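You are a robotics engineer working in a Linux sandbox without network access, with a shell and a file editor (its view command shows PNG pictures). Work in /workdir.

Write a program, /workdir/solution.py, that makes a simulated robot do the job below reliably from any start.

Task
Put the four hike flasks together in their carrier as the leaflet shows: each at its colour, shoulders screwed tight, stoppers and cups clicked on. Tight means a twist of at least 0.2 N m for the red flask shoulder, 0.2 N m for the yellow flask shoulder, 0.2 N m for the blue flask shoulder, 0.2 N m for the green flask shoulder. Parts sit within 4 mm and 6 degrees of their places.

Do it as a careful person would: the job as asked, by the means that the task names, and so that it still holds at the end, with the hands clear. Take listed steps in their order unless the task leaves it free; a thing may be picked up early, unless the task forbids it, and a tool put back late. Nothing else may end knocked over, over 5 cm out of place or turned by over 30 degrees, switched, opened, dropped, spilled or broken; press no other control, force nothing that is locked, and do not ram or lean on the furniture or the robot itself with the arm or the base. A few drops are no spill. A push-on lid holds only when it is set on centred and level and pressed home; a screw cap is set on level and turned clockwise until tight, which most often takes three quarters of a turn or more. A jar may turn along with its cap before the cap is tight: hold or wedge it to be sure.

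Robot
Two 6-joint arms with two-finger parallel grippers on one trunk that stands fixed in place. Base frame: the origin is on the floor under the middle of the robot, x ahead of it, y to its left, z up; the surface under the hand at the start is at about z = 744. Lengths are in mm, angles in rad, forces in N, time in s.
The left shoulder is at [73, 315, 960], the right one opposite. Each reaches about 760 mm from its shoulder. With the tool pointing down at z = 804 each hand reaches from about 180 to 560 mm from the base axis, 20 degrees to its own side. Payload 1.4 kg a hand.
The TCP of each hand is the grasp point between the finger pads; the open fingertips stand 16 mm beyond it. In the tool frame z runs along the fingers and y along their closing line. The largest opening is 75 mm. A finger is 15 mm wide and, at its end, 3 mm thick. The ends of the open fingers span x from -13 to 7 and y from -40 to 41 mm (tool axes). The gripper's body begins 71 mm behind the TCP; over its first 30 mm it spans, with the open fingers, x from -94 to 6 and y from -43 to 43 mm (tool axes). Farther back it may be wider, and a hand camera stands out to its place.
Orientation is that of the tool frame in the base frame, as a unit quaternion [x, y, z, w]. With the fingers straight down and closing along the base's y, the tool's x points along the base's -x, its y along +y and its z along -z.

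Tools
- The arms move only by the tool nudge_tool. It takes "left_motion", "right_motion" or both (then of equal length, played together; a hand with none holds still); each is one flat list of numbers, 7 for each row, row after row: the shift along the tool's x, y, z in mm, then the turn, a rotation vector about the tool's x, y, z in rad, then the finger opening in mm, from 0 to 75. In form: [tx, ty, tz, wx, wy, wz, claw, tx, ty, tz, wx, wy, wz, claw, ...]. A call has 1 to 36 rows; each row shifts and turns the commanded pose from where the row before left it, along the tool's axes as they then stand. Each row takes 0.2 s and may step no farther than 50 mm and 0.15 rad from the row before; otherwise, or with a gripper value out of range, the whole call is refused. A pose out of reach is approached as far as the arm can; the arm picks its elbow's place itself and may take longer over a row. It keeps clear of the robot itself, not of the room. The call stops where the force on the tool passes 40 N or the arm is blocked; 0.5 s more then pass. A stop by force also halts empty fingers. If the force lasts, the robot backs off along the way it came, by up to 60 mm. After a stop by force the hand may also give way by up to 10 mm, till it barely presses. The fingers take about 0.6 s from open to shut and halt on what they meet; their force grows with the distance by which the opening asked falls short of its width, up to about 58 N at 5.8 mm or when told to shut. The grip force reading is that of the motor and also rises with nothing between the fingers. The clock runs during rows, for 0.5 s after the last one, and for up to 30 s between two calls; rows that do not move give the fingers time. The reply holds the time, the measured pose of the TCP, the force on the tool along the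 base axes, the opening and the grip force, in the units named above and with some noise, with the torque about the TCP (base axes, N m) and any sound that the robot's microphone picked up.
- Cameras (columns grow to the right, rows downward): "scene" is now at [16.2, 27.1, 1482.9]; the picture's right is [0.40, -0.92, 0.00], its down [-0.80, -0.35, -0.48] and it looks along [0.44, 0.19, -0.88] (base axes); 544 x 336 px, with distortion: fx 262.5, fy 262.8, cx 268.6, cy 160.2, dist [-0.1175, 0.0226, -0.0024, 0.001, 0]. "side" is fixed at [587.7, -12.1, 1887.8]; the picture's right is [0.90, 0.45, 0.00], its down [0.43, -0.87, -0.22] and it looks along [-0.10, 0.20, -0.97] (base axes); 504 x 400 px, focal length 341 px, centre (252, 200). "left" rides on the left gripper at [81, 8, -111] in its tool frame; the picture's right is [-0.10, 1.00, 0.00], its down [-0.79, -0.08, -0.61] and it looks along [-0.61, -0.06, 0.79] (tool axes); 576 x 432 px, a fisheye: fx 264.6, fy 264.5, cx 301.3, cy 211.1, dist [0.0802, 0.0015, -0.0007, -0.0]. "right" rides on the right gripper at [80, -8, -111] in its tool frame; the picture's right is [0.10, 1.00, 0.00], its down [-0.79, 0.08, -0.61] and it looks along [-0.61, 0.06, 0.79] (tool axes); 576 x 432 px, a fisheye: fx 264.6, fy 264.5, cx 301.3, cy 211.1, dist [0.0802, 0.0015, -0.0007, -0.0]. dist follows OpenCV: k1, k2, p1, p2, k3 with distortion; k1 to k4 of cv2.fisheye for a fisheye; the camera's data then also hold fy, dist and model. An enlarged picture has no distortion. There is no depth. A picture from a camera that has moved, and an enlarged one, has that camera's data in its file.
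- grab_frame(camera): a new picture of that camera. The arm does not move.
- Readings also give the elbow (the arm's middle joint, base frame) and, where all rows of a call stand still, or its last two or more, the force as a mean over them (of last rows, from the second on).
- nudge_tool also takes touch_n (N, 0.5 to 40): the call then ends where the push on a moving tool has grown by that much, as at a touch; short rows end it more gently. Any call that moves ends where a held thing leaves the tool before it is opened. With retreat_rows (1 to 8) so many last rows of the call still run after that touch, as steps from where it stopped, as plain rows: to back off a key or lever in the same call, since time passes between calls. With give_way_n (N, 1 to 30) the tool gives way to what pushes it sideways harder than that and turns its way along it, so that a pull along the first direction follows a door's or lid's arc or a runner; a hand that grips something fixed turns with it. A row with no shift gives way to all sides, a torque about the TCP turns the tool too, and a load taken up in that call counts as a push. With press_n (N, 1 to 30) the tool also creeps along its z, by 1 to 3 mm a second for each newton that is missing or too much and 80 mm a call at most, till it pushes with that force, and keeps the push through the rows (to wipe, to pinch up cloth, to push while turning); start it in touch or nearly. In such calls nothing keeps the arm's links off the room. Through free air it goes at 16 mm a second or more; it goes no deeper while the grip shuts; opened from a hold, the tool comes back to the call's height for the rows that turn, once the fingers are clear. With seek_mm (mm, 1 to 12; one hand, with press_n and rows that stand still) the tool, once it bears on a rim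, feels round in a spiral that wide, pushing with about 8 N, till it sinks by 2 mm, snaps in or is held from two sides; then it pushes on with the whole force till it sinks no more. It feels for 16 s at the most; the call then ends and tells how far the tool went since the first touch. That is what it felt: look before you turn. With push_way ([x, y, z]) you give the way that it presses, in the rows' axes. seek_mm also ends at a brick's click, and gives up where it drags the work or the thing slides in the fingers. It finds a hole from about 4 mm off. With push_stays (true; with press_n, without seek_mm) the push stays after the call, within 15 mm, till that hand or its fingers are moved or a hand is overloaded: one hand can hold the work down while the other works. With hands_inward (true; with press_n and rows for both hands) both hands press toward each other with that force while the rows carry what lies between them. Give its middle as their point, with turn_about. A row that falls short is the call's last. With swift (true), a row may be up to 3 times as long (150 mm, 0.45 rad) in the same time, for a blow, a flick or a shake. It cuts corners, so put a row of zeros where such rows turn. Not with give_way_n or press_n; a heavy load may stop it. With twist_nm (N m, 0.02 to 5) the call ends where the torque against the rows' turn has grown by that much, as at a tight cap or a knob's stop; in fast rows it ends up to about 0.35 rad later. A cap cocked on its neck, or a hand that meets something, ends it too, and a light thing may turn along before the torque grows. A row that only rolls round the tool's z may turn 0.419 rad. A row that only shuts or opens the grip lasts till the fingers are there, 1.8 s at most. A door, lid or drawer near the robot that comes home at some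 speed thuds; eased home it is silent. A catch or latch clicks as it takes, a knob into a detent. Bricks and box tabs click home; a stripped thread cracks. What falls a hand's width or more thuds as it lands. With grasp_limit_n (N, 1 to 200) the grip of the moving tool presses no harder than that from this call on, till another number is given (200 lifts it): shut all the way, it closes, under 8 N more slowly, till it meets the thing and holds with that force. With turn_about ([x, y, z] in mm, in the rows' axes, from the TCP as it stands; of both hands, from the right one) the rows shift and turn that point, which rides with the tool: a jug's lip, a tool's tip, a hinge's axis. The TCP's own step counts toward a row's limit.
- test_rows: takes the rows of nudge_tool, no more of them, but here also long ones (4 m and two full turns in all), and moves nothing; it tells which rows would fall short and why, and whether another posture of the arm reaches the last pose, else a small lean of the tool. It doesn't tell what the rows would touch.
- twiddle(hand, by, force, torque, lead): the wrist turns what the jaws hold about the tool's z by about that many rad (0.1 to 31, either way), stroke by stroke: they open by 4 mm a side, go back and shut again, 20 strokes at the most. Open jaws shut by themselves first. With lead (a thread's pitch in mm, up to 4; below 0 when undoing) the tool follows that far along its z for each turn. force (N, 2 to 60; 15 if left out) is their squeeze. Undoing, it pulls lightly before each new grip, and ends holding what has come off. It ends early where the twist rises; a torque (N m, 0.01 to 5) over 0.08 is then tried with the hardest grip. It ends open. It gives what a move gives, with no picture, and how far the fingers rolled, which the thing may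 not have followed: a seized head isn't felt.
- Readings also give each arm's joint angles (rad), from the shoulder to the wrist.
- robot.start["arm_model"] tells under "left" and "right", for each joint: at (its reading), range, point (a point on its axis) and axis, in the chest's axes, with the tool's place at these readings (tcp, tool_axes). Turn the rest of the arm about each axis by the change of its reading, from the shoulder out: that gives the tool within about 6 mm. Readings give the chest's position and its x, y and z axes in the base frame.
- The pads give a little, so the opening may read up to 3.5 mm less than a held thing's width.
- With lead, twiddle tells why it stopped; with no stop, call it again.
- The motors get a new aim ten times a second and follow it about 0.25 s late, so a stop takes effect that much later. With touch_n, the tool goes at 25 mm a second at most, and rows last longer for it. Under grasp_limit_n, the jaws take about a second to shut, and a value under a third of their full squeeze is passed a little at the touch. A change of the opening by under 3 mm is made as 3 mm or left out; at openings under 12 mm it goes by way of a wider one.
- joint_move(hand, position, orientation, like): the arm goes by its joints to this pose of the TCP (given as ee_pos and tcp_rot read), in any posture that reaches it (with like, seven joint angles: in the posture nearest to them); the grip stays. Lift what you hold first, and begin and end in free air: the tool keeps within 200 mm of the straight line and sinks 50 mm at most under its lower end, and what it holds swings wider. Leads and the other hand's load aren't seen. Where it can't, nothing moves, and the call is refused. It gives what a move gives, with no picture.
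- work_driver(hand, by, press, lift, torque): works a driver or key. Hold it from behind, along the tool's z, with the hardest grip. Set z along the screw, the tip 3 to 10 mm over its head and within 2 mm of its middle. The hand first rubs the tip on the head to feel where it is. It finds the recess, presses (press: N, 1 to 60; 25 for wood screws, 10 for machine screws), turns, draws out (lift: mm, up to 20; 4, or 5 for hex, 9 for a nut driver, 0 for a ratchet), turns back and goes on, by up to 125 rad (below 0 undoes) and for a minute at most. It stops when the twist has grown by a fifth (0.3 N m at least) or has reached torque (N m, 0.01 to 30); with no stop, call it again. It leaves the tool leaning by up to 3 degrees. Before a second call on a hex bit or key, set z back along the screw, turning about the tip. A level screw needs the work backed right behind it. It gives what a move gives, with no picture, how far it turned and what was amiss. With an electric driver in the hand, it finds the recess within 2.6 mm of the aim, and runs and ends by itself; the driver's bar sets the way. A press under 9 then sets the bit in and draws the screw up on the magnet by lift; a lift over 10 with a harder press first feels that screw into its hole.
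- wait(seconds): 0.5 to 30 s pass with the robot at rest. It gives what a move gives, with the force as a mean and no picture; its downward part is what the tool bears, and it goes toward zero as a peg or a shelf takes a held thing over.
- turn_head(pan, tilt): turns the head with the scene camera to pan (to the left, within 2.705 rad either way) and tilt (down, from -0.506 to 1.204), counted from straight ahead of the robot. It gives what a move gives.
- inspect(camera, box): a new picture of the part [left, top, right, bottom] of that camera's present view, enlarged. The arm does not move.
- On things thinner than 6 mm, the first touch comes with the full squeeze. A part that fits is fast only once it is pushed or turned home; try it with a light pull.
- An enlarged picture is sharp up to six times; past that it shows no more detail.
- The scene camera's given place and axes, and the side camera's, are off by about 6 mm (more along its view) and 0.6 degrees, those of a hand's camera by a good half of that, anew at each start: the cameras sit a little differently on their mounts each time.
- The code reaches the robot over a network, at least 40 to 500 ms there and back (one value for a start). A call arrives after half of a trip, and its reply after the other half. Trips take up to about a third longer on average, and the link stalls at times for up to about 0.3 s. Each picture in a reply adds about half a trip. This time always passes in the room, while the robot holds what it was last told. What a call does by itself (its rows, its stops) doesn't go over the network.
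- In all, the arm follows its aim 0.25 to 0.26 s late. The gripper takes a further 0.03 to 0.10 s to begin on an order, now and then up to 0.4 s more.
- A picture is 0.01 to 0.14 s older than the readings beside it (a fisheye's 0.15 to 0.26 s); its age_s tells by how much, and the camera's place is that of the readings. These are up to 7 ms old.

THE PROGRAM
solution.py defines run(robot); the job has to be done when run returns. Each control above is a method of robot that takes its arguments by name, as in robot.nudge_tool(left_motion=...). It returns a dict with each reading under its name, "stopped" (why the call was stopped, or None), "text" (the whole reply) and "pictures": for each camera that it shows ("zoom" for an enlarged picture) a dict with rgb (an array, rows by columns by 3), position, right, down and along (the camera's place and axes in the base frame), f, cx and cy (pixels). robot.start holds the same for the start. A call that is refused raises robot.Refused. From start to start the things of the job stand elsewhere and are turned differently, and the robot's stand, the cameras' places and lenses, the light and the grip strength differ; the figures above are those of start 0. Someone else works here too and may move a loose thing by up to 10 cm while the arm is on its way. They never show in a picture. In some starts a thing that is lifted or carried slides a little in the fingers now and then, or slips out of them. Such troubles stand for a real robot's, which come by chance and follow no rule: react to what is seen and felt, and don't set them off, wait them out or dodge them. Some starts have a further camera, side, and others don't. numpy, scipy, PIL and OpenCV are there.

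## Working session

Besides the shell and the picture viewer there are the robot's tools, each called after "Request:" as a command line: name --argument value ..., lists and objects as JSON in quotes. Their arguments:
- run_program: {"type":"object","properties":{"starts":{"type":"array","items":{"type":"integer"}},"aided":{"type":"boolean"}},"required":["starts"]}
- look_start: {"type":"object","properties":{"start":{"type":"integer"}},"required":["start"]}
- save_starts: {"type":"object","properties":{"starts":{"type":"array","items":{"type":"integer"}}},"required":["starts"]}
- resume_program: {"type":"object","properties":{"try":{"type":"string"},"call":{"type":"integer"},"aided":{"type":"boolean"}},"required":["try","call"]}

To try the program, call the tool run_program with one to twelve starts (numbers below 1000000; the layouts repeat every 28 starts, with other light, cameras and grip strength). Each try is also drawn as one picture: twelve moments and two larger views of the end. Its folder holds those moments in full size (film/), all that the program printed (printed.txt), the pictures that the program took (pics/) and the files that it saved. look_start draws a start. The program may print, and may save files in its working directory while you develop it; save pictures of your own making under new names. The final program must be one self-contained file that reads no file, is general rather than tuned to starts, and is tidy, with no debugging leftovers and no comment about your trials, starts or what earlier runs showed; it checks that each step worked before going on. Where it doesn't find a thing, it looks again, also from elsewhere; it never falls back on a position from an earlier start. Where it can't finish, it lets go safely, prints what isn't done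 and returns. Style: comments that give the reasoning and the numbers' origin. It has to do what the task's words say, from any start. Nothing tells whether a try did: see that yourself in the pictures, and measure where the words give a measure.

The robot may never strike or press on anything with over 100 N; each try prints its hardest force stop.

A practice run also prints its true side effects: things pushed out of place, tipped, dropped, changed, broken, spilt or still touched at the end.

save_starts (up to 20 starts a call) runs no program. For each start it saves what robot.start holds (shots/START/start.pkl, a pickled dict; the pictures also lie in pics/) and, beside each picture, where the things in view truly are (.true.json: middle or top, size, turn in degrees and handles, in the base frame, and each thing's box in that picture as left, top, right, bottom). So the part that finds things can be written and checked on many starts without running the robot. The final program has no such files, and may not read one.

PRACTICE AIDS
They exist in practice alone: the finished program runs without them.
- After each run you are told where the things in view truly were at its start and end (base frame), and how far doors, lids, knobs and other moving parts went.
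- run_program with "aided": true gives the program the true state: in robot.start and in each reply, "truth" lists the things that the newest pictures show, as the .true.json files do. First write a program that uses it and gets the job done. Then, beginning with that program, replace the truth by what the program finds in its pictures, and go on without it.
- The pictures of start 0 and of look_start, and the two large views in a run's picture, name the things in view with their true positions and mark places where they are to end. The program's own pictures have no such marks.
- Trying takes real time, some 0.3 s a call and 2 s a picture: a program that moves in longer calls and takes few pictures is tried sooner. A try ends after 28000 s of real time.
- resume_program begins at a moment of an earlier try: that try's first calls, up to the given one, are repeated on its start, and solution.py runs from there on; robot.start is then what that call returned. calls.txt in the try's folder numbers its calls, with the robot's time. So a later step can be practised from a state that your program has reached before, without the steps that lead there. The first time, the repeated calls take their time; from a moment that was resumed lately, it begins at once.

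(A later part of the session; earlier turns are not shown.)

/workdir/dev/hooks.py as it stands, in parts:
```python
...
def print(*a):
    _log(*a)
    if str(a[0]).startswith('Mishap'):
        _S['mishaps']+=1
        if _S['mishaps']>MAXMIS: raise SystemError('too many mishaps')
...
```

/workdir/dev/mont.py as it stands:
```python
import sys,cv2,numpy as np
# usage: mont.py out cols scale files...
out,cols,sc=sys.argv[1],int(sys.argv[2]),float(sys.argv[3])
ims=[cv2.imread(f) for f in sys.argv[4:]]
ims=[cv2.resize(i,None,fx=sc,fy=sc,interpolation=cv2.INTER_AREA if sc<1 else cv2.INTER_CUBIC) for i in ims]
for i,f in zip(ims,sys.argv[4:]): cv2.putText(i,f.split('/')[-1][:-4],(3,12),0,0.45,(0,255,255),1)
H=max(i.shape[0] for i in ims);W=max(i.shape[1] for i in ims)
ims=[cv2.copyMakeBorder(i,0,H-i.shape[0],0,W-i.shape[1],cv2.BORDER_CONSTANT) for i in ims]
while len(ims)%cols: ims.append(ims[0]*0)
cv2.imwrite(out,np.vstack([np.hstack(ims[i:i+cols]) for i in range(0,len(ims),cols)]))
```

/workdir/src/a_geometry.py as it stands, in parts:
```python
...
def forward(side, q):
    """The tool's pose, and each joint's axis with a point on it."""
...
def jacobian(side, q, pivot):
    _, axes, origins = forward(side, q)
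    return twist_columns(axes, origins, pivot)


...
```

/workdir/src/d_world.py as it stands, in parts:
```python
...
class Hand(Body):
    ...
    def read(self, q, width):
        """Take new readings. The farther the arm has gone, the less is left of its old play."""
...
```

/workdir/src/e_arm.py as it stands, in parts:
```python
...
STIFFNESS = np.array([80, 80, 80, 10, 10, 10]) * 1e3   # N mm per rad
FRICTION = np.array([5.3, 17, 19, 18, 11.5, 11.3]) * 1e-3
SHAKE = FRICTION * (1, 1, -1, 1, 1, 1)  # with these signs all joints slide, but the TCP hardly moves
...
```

View /tmp/m.jpg

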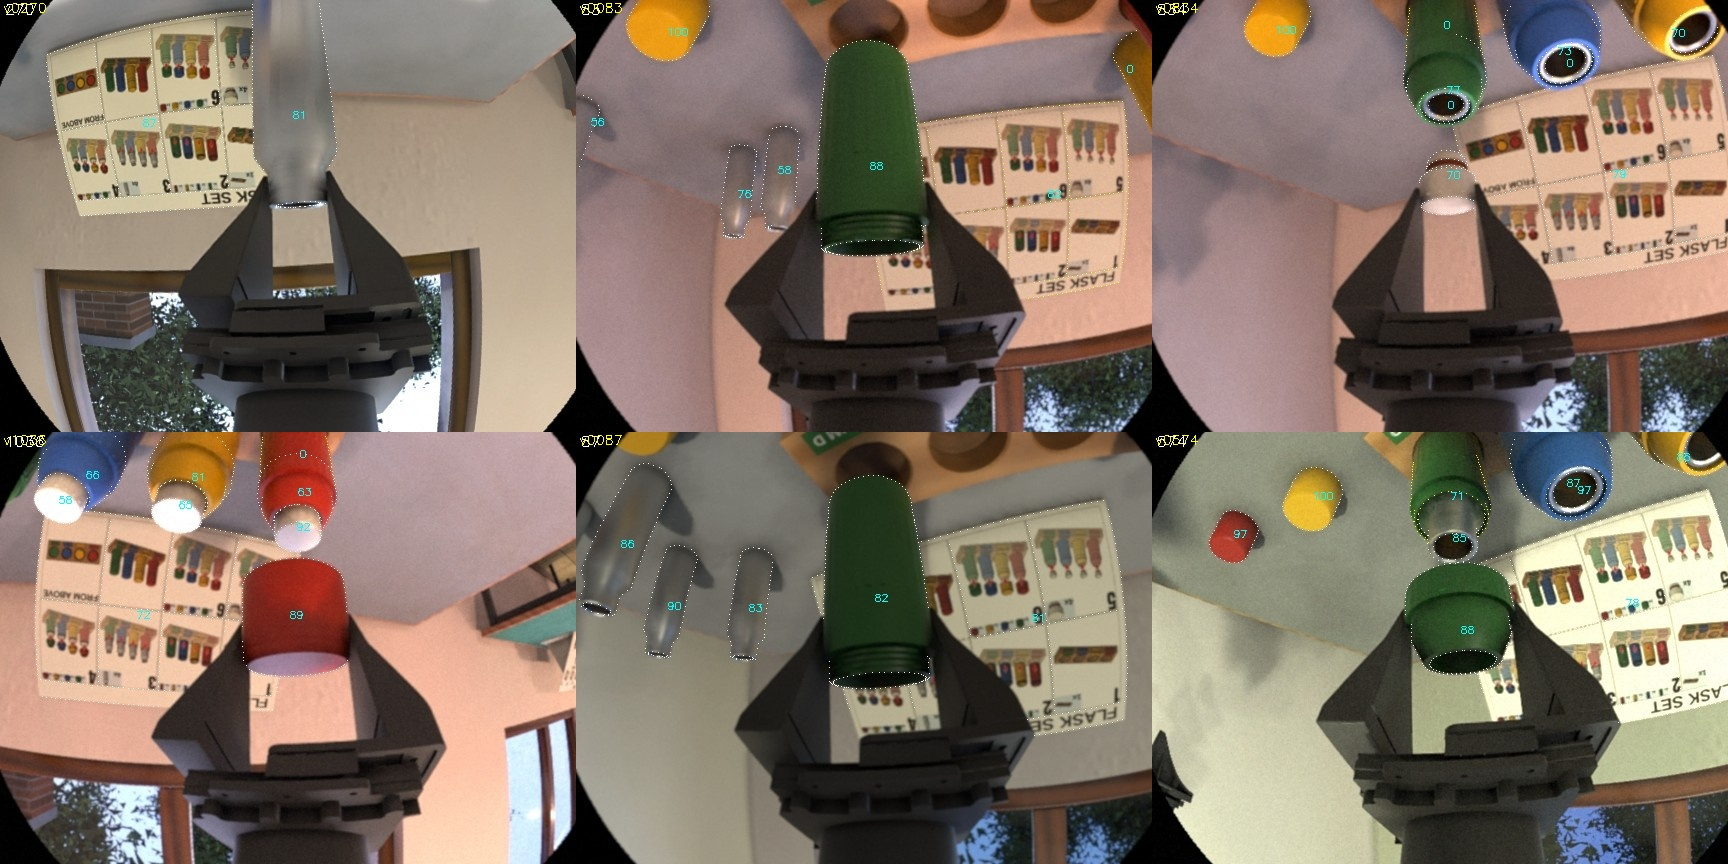

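```bash
cd /workdir; grep -n "" runs/031_start1/log.txt | tail -n 32 | cut -c1-220; ls runs/031_start1/*.jpg | tail -8
```

```text
47:100/276   settle x1 [-0.7  0.5  0.1] [ -0.  -0. -13.   3.  -2.  -2.]
48:101/276   look 3/4 yellow case est[594. 479. 795.] err[2.3 0.9 1.1] tilt 0.0/0
49:104/288   settle x3 [-1.   0.2 -2.8] [ -1.   1. -14.   4.   1.  -1.]
50:105/290   closed 59.1 pad in part [-0.7 -0.4 95.2] yellow case est[594. 479. 795.] err[2.1 1.4 1.1] tilt 0.0/0
51:109/299   look 9/9 yellow case:0.92 yellow case est[567. 230. 867.] err[0.5 0.8 0.9] tilt 1.4/1
52:110/299   look 9/9 yellow case:0.92 yellow case est[567. 230. 867.] err[0.3 0.8 1. ] tilt 1.4/1
53:113/310   settle x2 [ 0.5 -0.8 -3.7] [  1. -17.  -7.  -7.   1.   3.]
54:114/310   look 7/8 yellow case:0.92 yellow case est[573. 233. 841.] err[0.7 0.4 1.8] tilt 0.3/0
55:114/310   lined case TRUE rel well [-0.2 -0.6 37.4] tilt 0
56:117/326   push 4 [0.5 0.1] TRUE rel well [-0.2  0.4 -0.6] tilt 1
57:117/326   inserted [0.5 0.1] TRUE rel well [-0.2  0.4 -0.6] tilt 1
58:121/333   look 9/10 yellow case est[573. 234. 802.] err[ 0.5 -0.1  0.8] tilt 0.0/0
59:121/333 end [ 0.3 -0.4] 0.95
60:121/333 DONE yellow case TRUE rel well [ 0.   0.  -0.6] tilt 0
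61:121/333 MOVE green case -> green left tilt 0.6 cost 3.3 real 548
62:124/338   look 1/3 green case est[675. 293. 795.] err[2.6 0.4 1.2] tilt 0.0/0
63:126/346   settle x2 [ 0.  -0.9  0. ] [ 0. -3.  3. -5. -1.  2.]
64:128/353   settle x1 [0.8 0.1 0.9] [ 1. -1.  2. -1.  2.  3.]
65:129/353   look 3/3 green case est[671. 294. 795.] err[-1.3  0.6  1.2] tilt 0.0/0
66:131/361   settle x2 [-0.8  0.1 -1.5] [ -0. -18.  -0.  -4.   1.   2.]
67:132/363   closed 58.1 pad in part [-0.7  0.3 96.4] green case est[671. 294. 795.] err[-1.5 -0.3  1.3] tilt 0.2/0
68:135/369   TEXT nudge_tool ['stopped in row 7 (left hand): the held thing left the tool; the commanded pose is now the measured one']
69:135/369 Mishap: the left arm stopped in row 7 (left hand): the held thing left the tool; the commanded pose is now the measured one.
70:139/380   TEXT nudge_tool ["left hand out of reach, approached as far as the arm can: row 6 (row 6: the arm can't take that pose from this posture; short by 8.0 mm and 0.0 rad)"]
71:152/393   look 21/21
72:152/393 Mishap: none of the parts that are due can be found and reached.
73:162/422   look 22/22 green case est[756. 167. 762.] err[ 1.4 -4.4 -0. ] tilt 90.0/90
74:162/422 Mishap: none of the parts that are due can be found and reached.
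75:172/431   look 22/22 green case est[757. 166. 762.] err[ 2.1 -5.1 -0.1] tilt 90.0/90
76:172/431 Mishap: none of the parts that are due can be found and reached.
77:182/440   look 22/22 green case est[758. 165. 762.] err[ 2.5 -5.6 -0. ] tilt 90.0/90
78:182/440 Mishap: none of the parts that are due can be found and reached.
runs/031_start1/v0114.jpg
runs/031_start1/v0121.jpg
runs/031_start1/v0124.jpg
runs/031_start1/v0129.jpg
runs/031_start1/v0152.jpg
runs/031_start1/v0162.jpg
runs/031_start1/v0172.jpg
runs/031_start1/v0182.jpg
```

View /workdir/runs/031_start1/film.png

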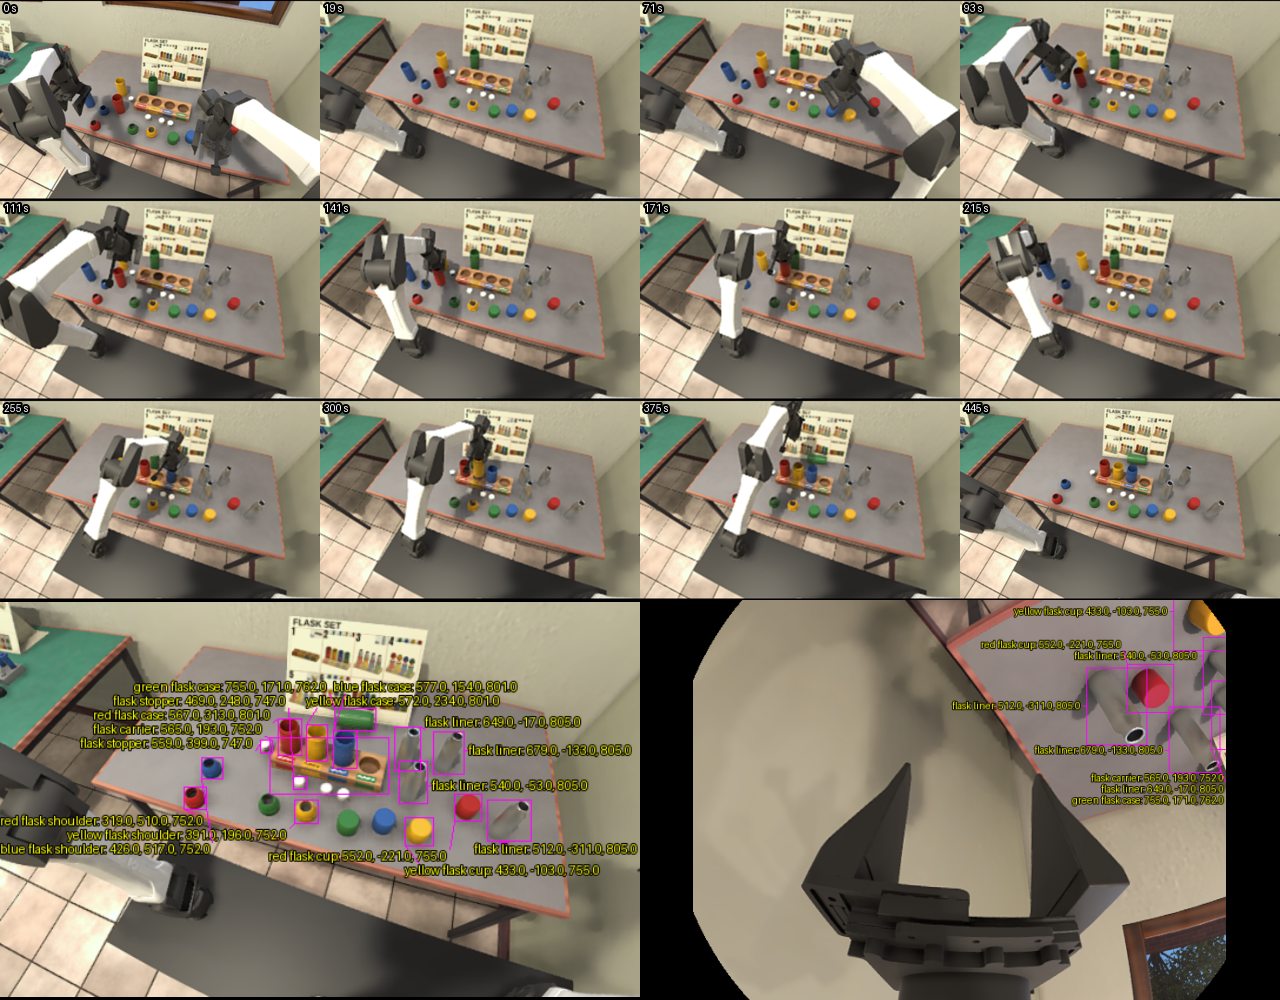

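```bash
cd /workdir; ls runs/031_start1 | grep -v -E "^v0|^state"; sed -n 131,140p runs/031_start1/calls.txt | cut -c1-900; for s in 0 1 2 3 4 5 6 7 8 9 10 11; do grep -h "closed" runs/031_start$s/log.txt | grep case | awk '{printf "%s ", $3}'; echo; done
```

```text
calls.txt
film
film.png
log.txt
pics
printed.txt
snap.pkl
solution.py
131 360.9 s nudge_tool
132 362.8 s nudge_tool
133 365.0 s nudge_tool
134 366.3 s joint_move
135 369.3 s nudge_tool
136 375.1 s wait
137 376.2 s joint_move
138 378.1 s nudge_tool
139 380.2 s nudge_tool
140 381.5 s joint_move
59.2 59.2 58.1 59.2 
59.1 59.1 59.1 58.1 
59.2 58.7 59.0 59.2 58.3 58.3 
59.2 58.4 59.2 58.7 
58.1 58.5 58.1 59.2 
59.0 59.0 59.0 58.9 58.1 
59.1 58.2 58.2 58.2 58.5 58.8 
58.9 58.9 58.6 58.9 
58.9 58.9 59.2 59.2 
58.9 58.6 57.9 59.2 58.2 
59.0 59.0 58.2 58.5 
58.0 59.1 58.2 59.2 
```

```bash
cd /workdir; awk '$1+0>=150 && $1+0<=202' runs/031_start5/log.txt | cut -c1-170; echo; awk '$1+0>=220 && $1+0<=240' runs/031_start0/log.txt | cut -c1-200
```

```text
151/367   settle x6 [ 0.8 -1.2  1.5] [  1. -11. -14. -11.   2.  -1.]
152/367   look 4/5 green case:0.90 green case est[611. 420. 855.] err[-3.   2.1  0.7] tilt 0.2/1
153/371   settle x1 [ 0.   0.  -0.6] [  1. -12. -15.  -9.   2.  -1.]
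154/371   look 5/5 green case:0.90 green case est[611. 423. 853.] err[-2.2  2.8  0.3] tilt 0.2/1
154/371   lined case TRUE rel well [-1.6 -0.2 44.4] tilt 1
158/380   look 4/5 green case:0.90 green case est[612. 424. 851.] err[-2.   2.6 -0.2] tilt 0.4/1
160/387   settle x2 [-1.1  0.3 -1.6] [ -2. -14. -15.  -7.   2.  -0.]
161/387   look 4/5 green case:0.90 green case est[612. 423. 852.] err[-1.8  2.2 -0.2] tilt 0.4/1
162/391   settle x1 [-0.9  0.5 -0.9] [ -4. -13. -20.  -4.   1.  -0.]
163/391   look 4/5 green case:0.91 green case est[613. 422. 853.] err[-2.   2.5 -0. ] tilt 0.1/1
163/391   lined case TRUE rel well [ 0.4 -0.2 44.4] tilt 1
167/400   look 4/5 green case:0.90 green case est[611. 422. 855.] err[-2.2  2.4  0.1] tilt 0.2/1
169/407   settle x2 [-0.1 -0.8  1.2] [ -1.  -6. -18.  -5.   0.  -1.]
170/407   look 4/5 green case:0.91 green case est[608. 422. 855.] err[-2.4  3.  -0.2] tilt 0.1/1
171/411   settle x1 [-0.6 -0.4  0.7] [ -2.  -4. -19.  -8.  -4.  -3.]
172/411   look 4/5 green case:0.92 green case est[607. 423. 855.] err[-2.7  2.9 -0.4] tilt 0.1/1
172/411   lined case TRUE rel well [-4.6 -0.2 46.4] tilt 1
175/425   push 4 [11.8 16. ] TRUE rel well [ 2.4 -0.2 18.4] tilt 4
178/429   look 4/5 green case:0.54 green case est[610. 425. 848.] err[3.7 1.3 0.3] tilt 0.8/7
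179/433   settle x1 [ 0.7 -0.7 -2. ] [ -1. -11. -18.  -7.  -2.   1.]
180/433   look 3/3 green case:0.86 green case est[611. 424. 851.] err[-1.1  1.5  0.3] tilt 0.7/1
181/437   settle x1 [ 0.1 -0.1 -0.1] [ -2. -11. -17.  -8.  -3.   5.]
182/437   look 3/4 green case:0.87 green case est[611. 425. 854.] err[-1.8  1.7  0.8] tilt 0.4/1
182/437   lined case TRUE rel well [-1.6  2.8 44.4] tilt 1
185/451   push 4 [12.1 19.6] TRUE rel well [ 1.4 -1.2 22.4] tilt 3
188/454   look 2/4 green case:0.57 green case est[611. 423. 854.] err[4.2 0.5 0.6] tilt 0.2/6
189/458   settle x1 [-0.7 -0.1 -1.3] [ -2. -11. -19. -12.  -2.   1.]
190/458   look 3/3 green case:0.83 green case est[609. 419. 853.] err[-0.6  1.6  1. ] tilt 0.2/1
193/469   settle x3 [-0.5  1.   0.3] [ -3.  -9. -17. -12.  -3.   0.]
194/469   look 4/4 green case:0.81 green case est[610. 422. 853.] err[-1.4  1.8  0.5] tilt 0.4/1
195/473   settle x1 [0.4 0.9 0.6] [ -4.  -9. -13. -16.  -3.   2.]
196/473   look 4/4 green case:0.81 green case est[611. 421. 855.] err[-1.2  2.1  0.5] tilt 0.1/2
196/473   lined case TRUE rel well [-2.6 -1.2 45.4] tilt 2
199/488   push 4 [11.6 16.8] TRUE rel well [ 1.4 -0.2 19.4] tilt 3
201/491 Mishap: the green case does not go into the green flask.

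223/553   look 6/6 liner:0.84 liner est[505.  69. 983.] err[-1.  -0.7 -1.2] tilt 0.7/1
223/553 Mishap: the carrier is no longer where it was.
226/559   look 12/13 liner:0.78 liner est[303.  70. 849.] err[-0.9 -1.7  1.3] tilt 1.7/1
229/568   settle x2 [-0.4  1.  -0.5] [ -1.  -4.  -7. -15.  -3.  -2.]
230/568   look 13/13 liner:0.83 liner est[305.  68. 827.] err[-0.8 -2.4  0.7] tilt 0.4/1
231/573   settle x1 [-0.6 -0.2 -0.9] [  0.  -4. -12. -10.  -2.  -1.]
232/573   look 13/13 liner:0.83 liner est[305.  65. 827.] err[-1.4 -1.9  0.6] tilt 0.1/0
232/573   lined liner TRUE rel well [-201.    -3.     2.2] tilt 0
233/576   TEXT nudge_tool ['stops so far: 1, the hardest at 40 N', 'stopped in row 6 (left hand): the force on the tool passed its limit at 40 N (the readings are from after the stop); the commanded p
233/576 Mishap: the left arm stopped in row 6 (left hand): the force on the tool passed its limit at 40 N (the readings are from after the stop); the commanded pose is now the measured one.
234/577   TEXT joint_move ['stops so far: 1, the hardest at 40 N']
235/583   TEXT nudge_tool ['stops so far: 1, the hardest at 40 N']
236/583   look 4/4 liner:0.90 liner est[420. 509. 847.] err[-4.2 -2.  -0.4] tilt 1.7/1
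237/585   TEXT nudge_tool ['stops so far: 1, the hardest at 40 N']
238/589   TEXT nudge_tool ['stops so far: 1, the hardest at 40 N']
239/592   TEXT nudge_tool ['stops so far: 1, the hardest at 40 N']
240/596   TEXT nudge_tool ['stops so far: 1, the hardest at 40 N']
```

```bash
cd /workdir; cat > /tmp/a.py <<'E'
exec(open('/workdir/dev/load.py').read())
for run,n in (('031_start0',232),('031_start5',154),('031_start5',182),('031_start5',250),('031_start1',114)):
    s=[s for s in pickle.load(open('runs/%s/snap.pkl'%run,'rb')) if s['n']==n][0]
    q,e,sh,w=s['hands'][s['side']]; P=forward(s['side'],q)[0]; J=jacobian(s['side'],q,P[:3,3])
    F=np.linalg.solve(J.T,np.diag(STIFFNESS*FRICTION))
    print(run,n,s['side'],'q',q,'tilt',np.arccos(-P[2,2]).round(2),'shakeF',(F@np.sign(SHAKE))[:3],'maxF',abs(F).sum(1)[:3])
    C=J@np.diag(1/STIFFNESS)@J.T
    print(' compliance to down force mm/N',-C[:3,2],'deg/N',np.degrees(-C[3:,2]), 'shake motion',(J@SHAKE)[:3],np.degrees((J@SHAKE)[3:]))
E
python /tmp/a.py; grep MOVE runs/031_start5/log.txt | head; awk '$1+0>=135 && $1+0<=152' runs/031_start5/log.txt | cut -c1-170;  python dev/mont.py /tmp/m.jpg 3 1 runs/031_start0/v0232.jpg runs/031_start5/v0154.jpg runs/031_start5/v0178.jpg
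```

```text
031_start0 232 left q [-0.77 -0.06  2.3   0.31 -0.05 -0.01] tilt 0.59 shakeF [ 9.09 -6.12  2.52] maxF [9.2  9.17 7.32]
 compliance to down force mm/N [-2.77  2.57 -3.51] deg/N [ 0.69  0.75 -0.01] shake motion [ 1.03 -0.52 -0.89] [ 0.53  0.81 -0.6 ]
031_start5 154 left q [0.31 0.67 1.52 0.13 0.4  0.34] tilt 0.89 shakeF [13.65  6.28  1.26] maxF [14.41  6.28  5.27]
 compliance to down force mm/N [-4.37 -0.81 -7.53] deg/N [-0.31  1.44  0.14] shake motion [ 0.25  1.73 -4.19] [-0.21  0.63 -0.59]
031_start5 182 left q [ 0.33  0.64  1.68 -0.13  0.44  0.29] tilt 1.02 shakeF [12.35  6.05  0.09] maxF [13.18  6.05  5.16]
 compliance to down force mm/N [-4.42 -0.93 -8.24] deg/N [-0.4   1.54  0.16] shake motion [ 0.6   1.9  -4.43] [-0.12  0.64 -0.57]
031_start5 250 left q [ 0.2   0.84  1.05  0.68 -0.06 -0.11] tilt 0.58 shakeF [21.27  5.41  4.98] maxF [21.73  5.41  6.13]
 compliance to down force mm/N [-3.56 -0.8  -6.04] deg/N [-0.25  1.14 -0.01] shake motion [-0.94  1.4  -4.39] [-0.39  0.89 -0.6 ]
031_start1 114 left q [-0.16  0.65  1.38  0.57 -0.1  -0.12] tilt 0.55 shakeF [16.16 -1.54  3.24] maxF [16.16  4.01  5.74]
 compliance to down force mm/N [-3.57  0.41 -5.15] deg/N [ 0.12  1.08 -0.02] shake motion [ 0.16  1.29 -3.7 ] [-0.08  1.   -0.59]
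43/103 MOVE red case -> red left tilt 0.5 cost 0.7 real 322
77/187 MOVE blue case -> blue left tilt 0.7 cost 1.9 real 405
102/248 MOVE yellow case -> yellow left tilt 0.6 cost 2.6 real 465
128/310 MOVE green case -> green left tilt 0.9 cost 6.0 real 524
210/511   TRUE MOVE (7, 'green flask case') [445.0, 587.0, 805.0] -> [448.0, 588.0, 801.0] 0
226/525 MOVE green case -> green left tilt 0.6 cost 2.1 real 807
257/601 MOVE liner -> green left tilt 0.8 cost 3.0 real 888
299/679 MOVE liner -> green left tilt 0.8 cost 2.8 real 959
344/772 MOVE liner -> green left tilt 0.8 cost 2.8 real 1037
388/862 MOVE liner -> green left tilt 0.8 cost 2.8 real 1113
135/328   look 1/1 green case est[525. 793. 804.] err[-2.2  3.4  3.1] tilt 0.0/0
136/330   closed 58.9 pad in part [-0.4 -0.2 94.9] green case est[523. 795. 804.] err[-2.6  3.8  2. ] tilt 0.2/1
140/337   look 5/5 green case:0.92 green case est[606. 426. 868.] err[-1.4  0.4  1.4] tilt 2.3/1
141/337   look 5/5 green case:0.93 green case est[606. 426. 868.] err[-1.3  0.2  1.1] tilt 2.4/1
144/346   settle x2 [ 0.1 -0.  -0.3] [ -3.  -9.  -5. -22.   1.  -0.]
145/346   look 4/5 green case:0.90 green case est[610. 424. 853.] err[-2.2  1.5  0. ] tilt 0.6/1
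151/367   settle x6 [ 0.8 -1.2  1.5] [  1. -11. -14. -11.   2.  -1.]
152/367   look 4/5 green case:0.90 green case est[611. 420. 855.] err[-3.   2.1  0.7] tilt 0.2/1
```

View /tmp/m.jpg

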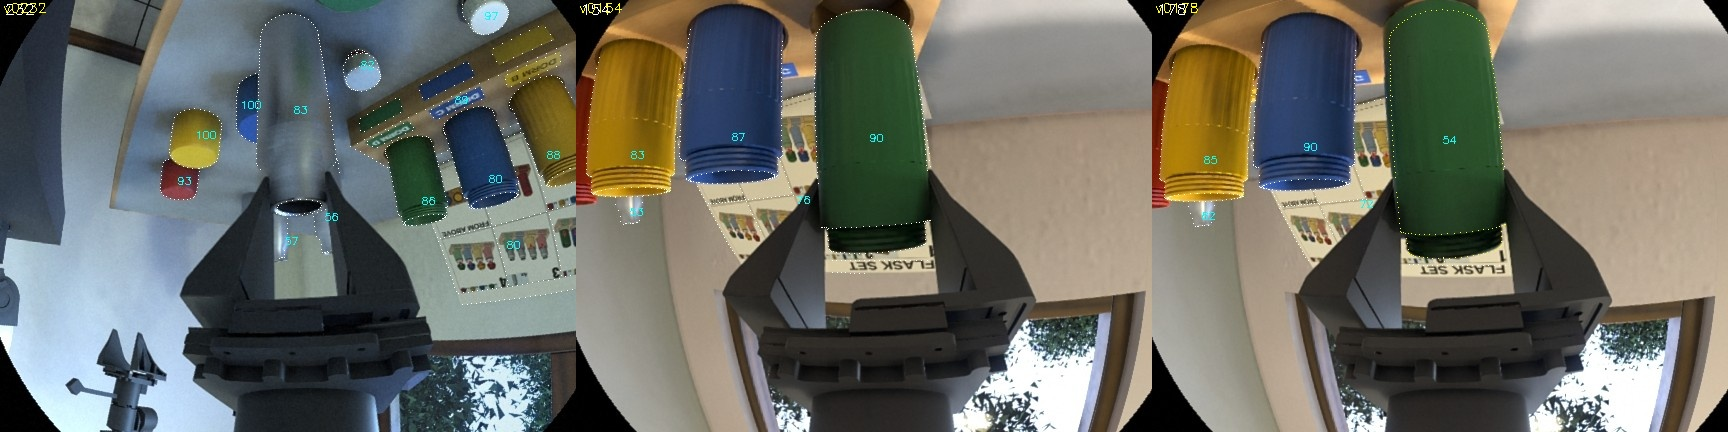

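```bash
cd /workdir; awk '$1+0>=585 && $1+0<=640' runs/031_start7/log.txt | cut -c1-260 | head -30; echo; awk '$1+0>=700 && $1+0<=760' runs/031_start8/log.txt | cut -c1-170; echo; awk '$1+0>=540 && $1+0<=562' runs/031_start8/log.txt | cut -c1-170
```

```text
588/1454   look 9/10 red shoulder est[468. 337. 876.] err[0.8 0.5 0.6] tilt 0.0/0
588/1454 end [ 0.3 -1.7] 0.76
588/1454 DONE red shoulder TRUE rel well [  0.   0. 113.] tilt 0
588/1454 MOVE green shoulder -> green right tilt 0.9 cost 15.1 real 1911
595/1481   look 2/3 green shoulder est[237. 312. 757.]  tilt 0.0
596/1485   settle x1 [ 1.4 -0.7 -2.3] [ 1. -3. -0. -0. -4.  2.]
598/1488   TEXT nudge_tool ["right hand out of reach, approached as far as the arm can: row 1 (row 1: the arm would meet the robot's body; short by 19.0 mm and 0.052 rad)"]
598/1488 Mishap: the right arm would meet the robot.
614/1505   look 19/22 stopper:0.28GONE green shoulder est[239. 312. 755.]  tilt 0.0
614/1505 MOVE green shoulder -> [365.  455.  735.1] left tilt 0.1 cost 15.4 real 1965
618/1541   look 7/9 green shoulder est[239. 311. 755.]  tilt 0.0
619/1545   settle x1 [ 0.  -0.2  0.9] [-0.  2. -5. -0. -2.  0.]
621/1551   settle x1 [ 1.  -0.1  0. ] [ 0. -0. -1. -1. -1.  1.]
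622/1551   look 4/5 green shoulder est[239. 311. 755.]  tilt 0.0
623/1555   settle x1 [-0.4 -0.1 -0.2] [ 2. -5.  2. -5.  0.  1.]
624/1556   closed 58.9 pad in part [-0.   0.  14.2] green shoulder est[239. 311. 755.]  tilt 0.2
628/1565   look 5/5 green shoulder:0.79 green shoulder est[364. 455. 794.]  tilt 1.0
632/1578   settle x3 [-0.6 -0.3 -0. ] [-1. -7. -5. -2. -2.  2.]
633/1578   look 3/4 green shoulder:0.76 green shoulder est[365. 455. 765.]  tilt 0.4
633/1578   lined shoulder 
638/1589   look 5/5 green shoulder est[369. 458. 755.]  tilt 0.0
638/1589 DONE green shoulder green shoulder est[369. 458. 755.]  tilt 0.0
638/1589 MOVE green shoulder -> green left tilt 0.4 cost 6.7 real 2021

700/1890   settle x1 [-0.  -1.4  1.3] [ 2. -4. -3. -1.  1.  2.]
702/1895   settle x1 [0.7 0.2 0. ] [ 3. -5. -1. -0.  4.  1.]
703/1895   look 8/9 stopper est[409. 282. 761.] err[-1.6  2.  -0.4] tilt 0.0/0
704/1898   closed 30.4 pad in part [ 0.4 -0.2 27.7] stopper est[410. 284. 761.] err[-2.5  2.7 -0.4] tilt 0.4/0
708/1906   look 7/9 stopper:0.51 stopper est[501.  28. 960.] err[-0.4  1.5 -1.8] tilt 0.7/0
709/1906   look 6/9 stopper:0.49 stopper est[501.  28. 960.] err[-0.4  1.6 -1.8] tilt 0.7/0
712/1917   settle x2 [ 1.  -0.1  0.7] [ -2. -11.  -5.   0.  -0.   2.]
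713/1917   look 8/9 stopper:0.50 stopper est[502.  23. 932.] err[-1.8  2.  -1.3] tilt 1.1/0
713/1917   lined stopper TRUE rel well [  2.   -4.  164.9] tilt 0
716/1932   push 4 [ 4.1 -0.1] TRUE rel well [  0.   -1.  138.9] tilt 1
716/1932   inserted [ 4.1 -0.1] TRUE rel well [  0.   -1.  138.9] tilt 1
717/1936   push 12 [ 5.9 -2.1] TRUE rel well [ -1.   -1.  138.9] tilt 1
718/1940   push 19 [ 8.  -4.6] TRUE rel well [  0.   -2.  138.9] tilt 1
719/1944   push 25 [11.1 -8.2] TRUE rel well [ -1.   -2.  138.9] tilt 1
720/1948   push 30 [ 12.7 -14. ] TRUE rel well [ -1.   -2.  138.9] tilt 2
721/1952   push 34 [ 12.8 -15.5] TRUE rel well [ -1.   -2.  138.9] tilt 2
724/1958 Mishap: the stopper did not click.
739/1975   look 15/21 stopper est[502.  23. 902.] err[ 0.9  0.4 -4.2] tilt 0.0/0
739/1975 MOVE stopper -> green left tilt 0.5 cost 3.0 real 2423
743/1992   look 9/9 stopper est[502.  22. 902.] err[ 1.2 -0.7 -3.6] tilt 0.0/0
744/1996   settle x1 [ 0.5 -0.   5. ] [-4. -3. -3. -0. -5. -0.]
747/2005   settle x2 [-0.4  0.1 -0.7] [-3. -9. -7.  3. -3. -1.]
748/2005   look 9/9 stopper est[502.  23. 904.] err[ 1.  -0.4 -1.9] tilt 0.1/0
749/2010   settle x1 [-0.3 -0.6  0.2] [-2. -9. -7.  2. -5. -1.]
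750/2011   closed 31.0 pad in part [-0.   0.  27.7] stopper est[502.  22. 904.] err[ 0.9  0.2 -3. ] tilt 0.1/0
751/2015   push 12 [ 0.9 -4.6] TRUE rel well [ -1.   -1.  137.9] tilt 0
752/2019   TEXT nudge_tool ['heard: snap']
752/2019   push 19 [ 2.7 -7.7] TRUE rel well [ -1.   -2.  136.9] tilt 0
756/2025   look 9/9 stopper est[500.  24. 903.] err[-1.4  1.3 -2. ] tilt 0.0/0
756/2025 end [ 0.4 -2.3] 0.7
756/2025 DONE stopper TRUE rel well [  0.   -1.  136.9] tilt 0
756/2025 MOVE stopper -> blue left tilt 0.5 cost 1.6 real 2471
759/2032   look 8/8 stopper est[394. 216. 760.] err[-2.8  1.9 -0.7] tilt 0.0/0
760/2036   settle x1 [ 0.8 -0.8  1. ] [ 0. -6. -7.  5. -5. -3.]

543/1488   look 13/14 blue shoulder est[508. 106. 882.] err[ 0.1  2.3 -4.2] tilt 0.1/0
543/1488 end [ 0.1 -5.4] 0.58
543/1488 DONE blue shoulder TRUE rel well [  0.   0. 113.] tilt 0
543/1488 MOVE green shoulder -> green left tilt 0.5 cost 7.2 real 1847
546/1498   look 8/10 green shoulder:0.00GONE green shoulder est[332. 314. 766.]  tilt 0.0
546/1498 Mishap: the green shoulder is no longer where it was.
560/1512   look 15/21
560/1512 MOVE green shoulder -> green left tilt 0.5 cost 7.3 real 1882
```

```bash
cd /workdir; for k in case liner shoulder stopper cup; do echo == $k; for s in 2 3 7 8; do grep -h "lined $k TRUE" runs/031_start$s/log.txt | sed 's/.*well//; s/ tilt//' | grep -v -E "[0-9]{2,3}\.[0-9 ]? +-?[0-9]+\.[0-9 ]? +-?[0-9]+\." | tr '\n' ' '; echo; done; done; for s in 2 3 7 8; do grep -h "stroke" runs/031_start$s/log.txt | awk '{printf "%s%s ", $4, ($6==28?"H@"$3"\n":"")}'; done; for s in 2 3 7 8; do grep -h " end " runs/031_start$s/log.txt | sed 's/.* end //' | tr '\n' ' '; echo; done
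```

```text
== case
 [-0.4 -0.7 42.4] 1  [-1.5 -0.6 44.4] 1  [-1.4  1.  43.4] 0  [-2.5  0.7 43.4] 1 
 [-1.8 -0.2 45.4] 0  [-1.5  0.7 43.4] 0  [-1.4  0.4 42.4] 1  [-1.1  0.3 43.4] 0 
 [-1.3  0.3 46.4] 0  [-2.5 -0.7 42.4] 1  [-1.6 -0.2 42.4] 0  [ 2.4 -1.2 43.4] 0  [-0.9  0.8 42.4] 0 
 [-1.3 -0.  42.4] 0  [-1.6 -0.6 41.4] 0  [-1.8  0.8 42.4] 0  [-0.2 -0.4 41.4] 0 
== liner
 [ -2.    0.  139.2] 1  [  1.    1.  137.2] 0  [ -3.   -1.  137.2] 1  [ -4.    0.  139.2] 1 
 [ -1.    1.  136.2] 0  [  1.    1.  138.2] 1  [ -4.    0.  137.2] 1  [ -1.    0.  139.2] 1 
 [ -1.    0.  137.2] 0  [ -2.    1.  138.2] 1  [ -5.   -1.  137.2] 0  [ -3.    1.  135.2] 0 
 [ -1.   -1.  137.2] 1  [ -1.   -2.  138.2] 1  [ -1.   -1.  138.2] 2  [ -1.   -1.  140.2] 1 
== shoulder
 [ -1.   2. 162.] 2  [  0.   0. 163.] 2  [ -1.   0. 162.] 1 
 [ -1.   1. 161.] 1  [ -2.   2. 159.] 1  [ -2.   1. 159.] 0 
 [ -2.   2. 162.] 0  [ -2.   2. 160.] 1  [ -2.   1. 159.] 1 
 [ -1.   0. 161.] 0  [ -1.   0. 163.] 0  [ -1.   1. 160.] 1 
== stopper
 [  0.   -1.  164.9] 1  [  2.   -1.  163.9] 1 


 [  2.   -4.  164.9] 0  [ -1.    0.  162.9] 2 
== cup




0.2 0.17 0.14 0.1 0.17 0.25 0.32 0.74H@14.4
 0.13 0.2 0.18 0.2 0.16 0.16 0.14 0.39 0.67H@13.4
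 0.15 0.18 0.17 0.19 0.17 0.15 0.28 0.69H@13.2
 0.16 0.16 0.15 0.17 0.18 0.15 0.16 0.15 0.24 0.78H@13.3
 0.11 0.15 0.14 0.16 0.26 0.25 0.69H@14.8
 0.15 0.13 0.09 0.14 0.27 0.26 0.7H@14.7
 0.14 0.17 0.13 0.11 0.27 0.19 0.65H@14.9
 0.11 0.15 0.14 0.09 0.14 0.1 0.13 0.12 0.18 0.29 0.34 0.6H@14.2
 0.13 0.14 0.12 0.11 0.13 0.25 0.21 0.7H@14.7
 0.15 0.13 0.15 0.11 0.14 0.11 0.17 0.16 0.26 0.67H@13.7
 0.09 0.08 0.08 0.12 0.1 0.11 0.13 0.09 0.11 0.27 0.58H@13.0
 0.18 0.18 0.15 0.18 0.16 0.16 0.18 0.67H@13.1
 0.15 0.12 0.16 0.14 0.3 0.23 0.67H@14.9
 0.12 0.13 0.1 0.17 0.32 0.32 0.6H@14.9
 0.17 0.19 0.12 0.1 0.27 0.3 0.65H@14.7
 0.13 0.18 0.17 0.16 0.17 0.23 0.35 0.67H@14.4
 [ 0.3 -0.7] 0.87 [0.2 0.7] 0.91 [0.3 0.3] 0.93 [0.4 1. ] 0.9 [ 1. -2.] 0.7 [ 0.5 -0.9] 0.81 [ 0.1 -1.1] 0.76 [ 0.5 -2.3] 0.69 [ 0.3 -1.5] 0.73 [ 0.3 -2. ] 0.7 [ 0.3 -1.4] 0.7 [ 0.3 -2. ] 0.76 [ 0.1 -2.2] 0.9 [  0.  -13.8] 0.44 [ 0.3 -1.8] 0.71 [ 0.5 -1.3] 0.81 
[ 0.2 -0.3] 0.84 [0.2 0.3] 0.88 [0.2 0.3] 0.78 [ 0.1 -1.1] 0.92 [ 0.1 -1.8] 0.67 [0.1 0.1] 0.73 [ 0.6 -2.2] 0.6 [0.3 0.8] 0.81 [ 0.2 -5.2] 0.51 [  0.1 -10. ] 0.47 [ 0.1 -1.3] 0.68 [ 0.5 -5.2] 0.63 
[ 0.4 -2.1] 0.88 [0.1 0.1] 0.92 [ 0.3 -0.6] 0.83 [0.3 0.6] 0.89 [ 0.4 -1.6] 0.94 [ 0.4 -2.7] 0.74 [ 0.7 -2.2] 0.73 [ 0.5 -1.2] 0.72 [ 0.4 -3.6] 0.57 [ 0.2 -2.5] 0.74 [ 0.3 -1.7] 0.76 [ 0.4 -4.7] 0.63 
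[0.3 2.1] 0.89 [ 0.2 -0. ] 0.85 [0.5 0.6] 0.91 [0.3 0.1] 0.89 [0.3 0.2] 0.77 [0.2 0. ] 0.82 [ 0.3 -0.2] 0.88 [ 0.3 -0.3] 0.78 [ 0.2 -2.8] 0.6 [ 0.2 -3.3] 0.72 [ 0.1 -5.4] 0.58 [ 0.3 -4.6] 0.62 [ 0.4 -2.3] 0.7 [ 0.3 -2.3] 0.71 [ 0.2 -3.1] 0.75 [ 0.3 -1.6] 0.61 
```

```bash
cd /workdir; grep -h "look.* stopper:0\.[0-9]* " runs/031_start{2,3,7,8}/log.txt | grep -o "stopper:0.[0-9]* " | tr -d '\n' | sed 's/stopper://g'; echo; cat > /tmp/a.py <<'E'
import cv2,numpy as np
ims=[cv2.resize(cv2.imread('/workdir/runs/'+f)[0:260,170:430],None,fx=2.2,fy=2.2,interpolation=cv2.INTER_CUBIC) for f in ('031_start8/v0713.jpg','031_start8/v0543.jpg','031_start8/v0546.jpg')]
cv2.imwrite('/tmp/m.jpg',np.hstack(ims))
E
python /tmp/a.py
```

```text
0.70 0.74 0.64 0.65 0.68 0.62 0.44 0.68 0.74 0.74 0.45 0.47 0.35 0.74 0.79 0.74 0.75 0.76 0.77 0.77 0.74 0.71 0.71 0.69 0.77 0.70 0.70 0.68 0.68 0.67 0.66 0.42 0.40 0.68 0.51 0.45 0.69 0.54 0.35 0.67 0.51 0.49 0.50 0.53 0.88 0.89 0.43 0.43 0.57 0.50 0.50 0.44 0.49 0.55 0.42 0.44 0.44 
```

View /tmp/m.jpg

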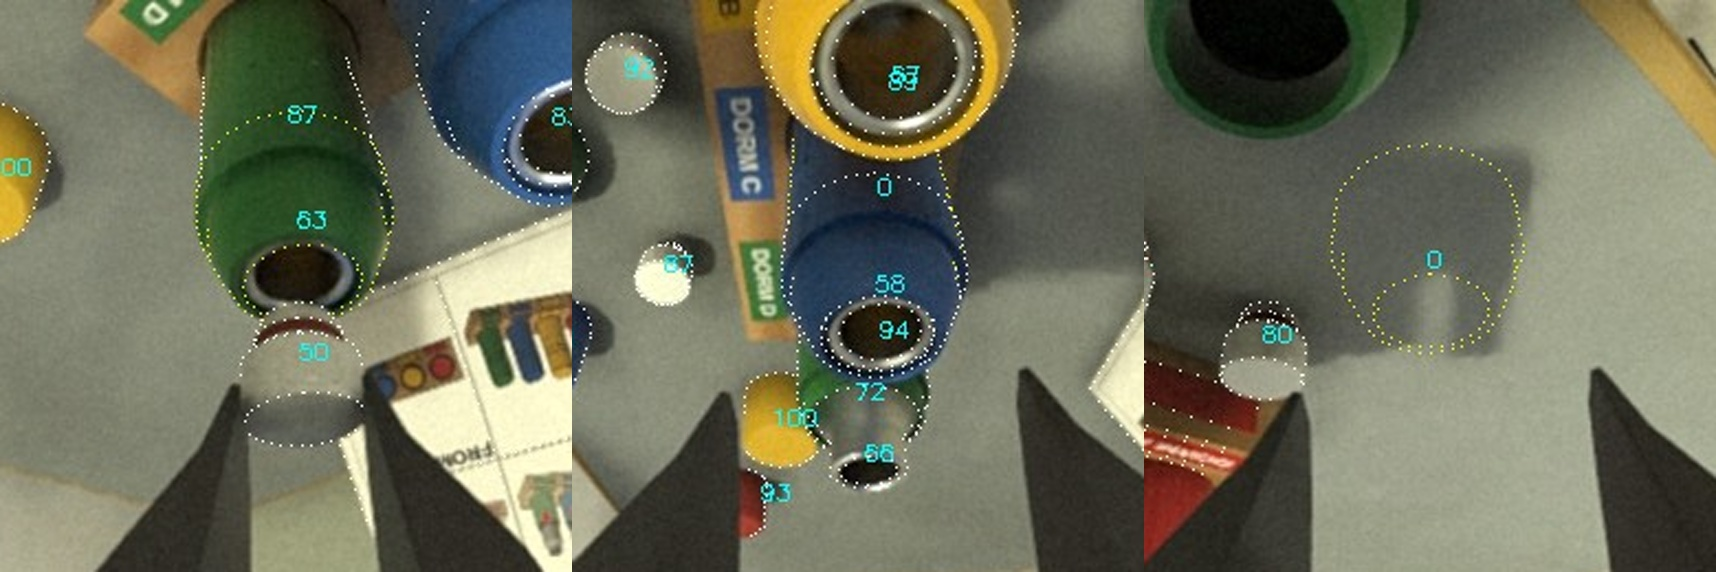

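```bash
cd /workdir; ls runs/031_start8/v0[67]*.jpg | tr '\n' ' ' | sed 's/runs.031_start8.//g'; cat > /tmp/a.py <<'E'
import cv2,numpy as np,sys
ims=[cv2.resize(cv2.imread('/workdir/runs/031_start8/v%04d.jpg'%f)[0:230,150:576],None,fx=2,fy=2,interpolation=cv2.INTER_CUBIC) for f in (696,708,713,743)]
cv2.imwrite('/tmp/m.jpg',np.vstack([np.hstack(ims[:2]),np.hstack(ims[2:])]))
E
python /tmp/a.py
```

```text
v0602.jpg v0605.jpg v0609.jpg v0614.jpg v0615.jpg v0618.jpg v0620.jpg v0629.jpg v0638.jpg v0646.jpg v0655.jpg v0664.jpg v0672.jpg v0680.jpg v0689.jpg v0696.jpg v0699.jpg v0703.jpg v0708.jpg v0709.jpg v0713.jpg v0739.jpg v0743.jpg v0748.jpg v0756.jpg v0759.jpg v0763.jpg v0768.jpg v0771.jpg v0774.jpg v0779.jpg v0793.jpg v0796.jpg 
```

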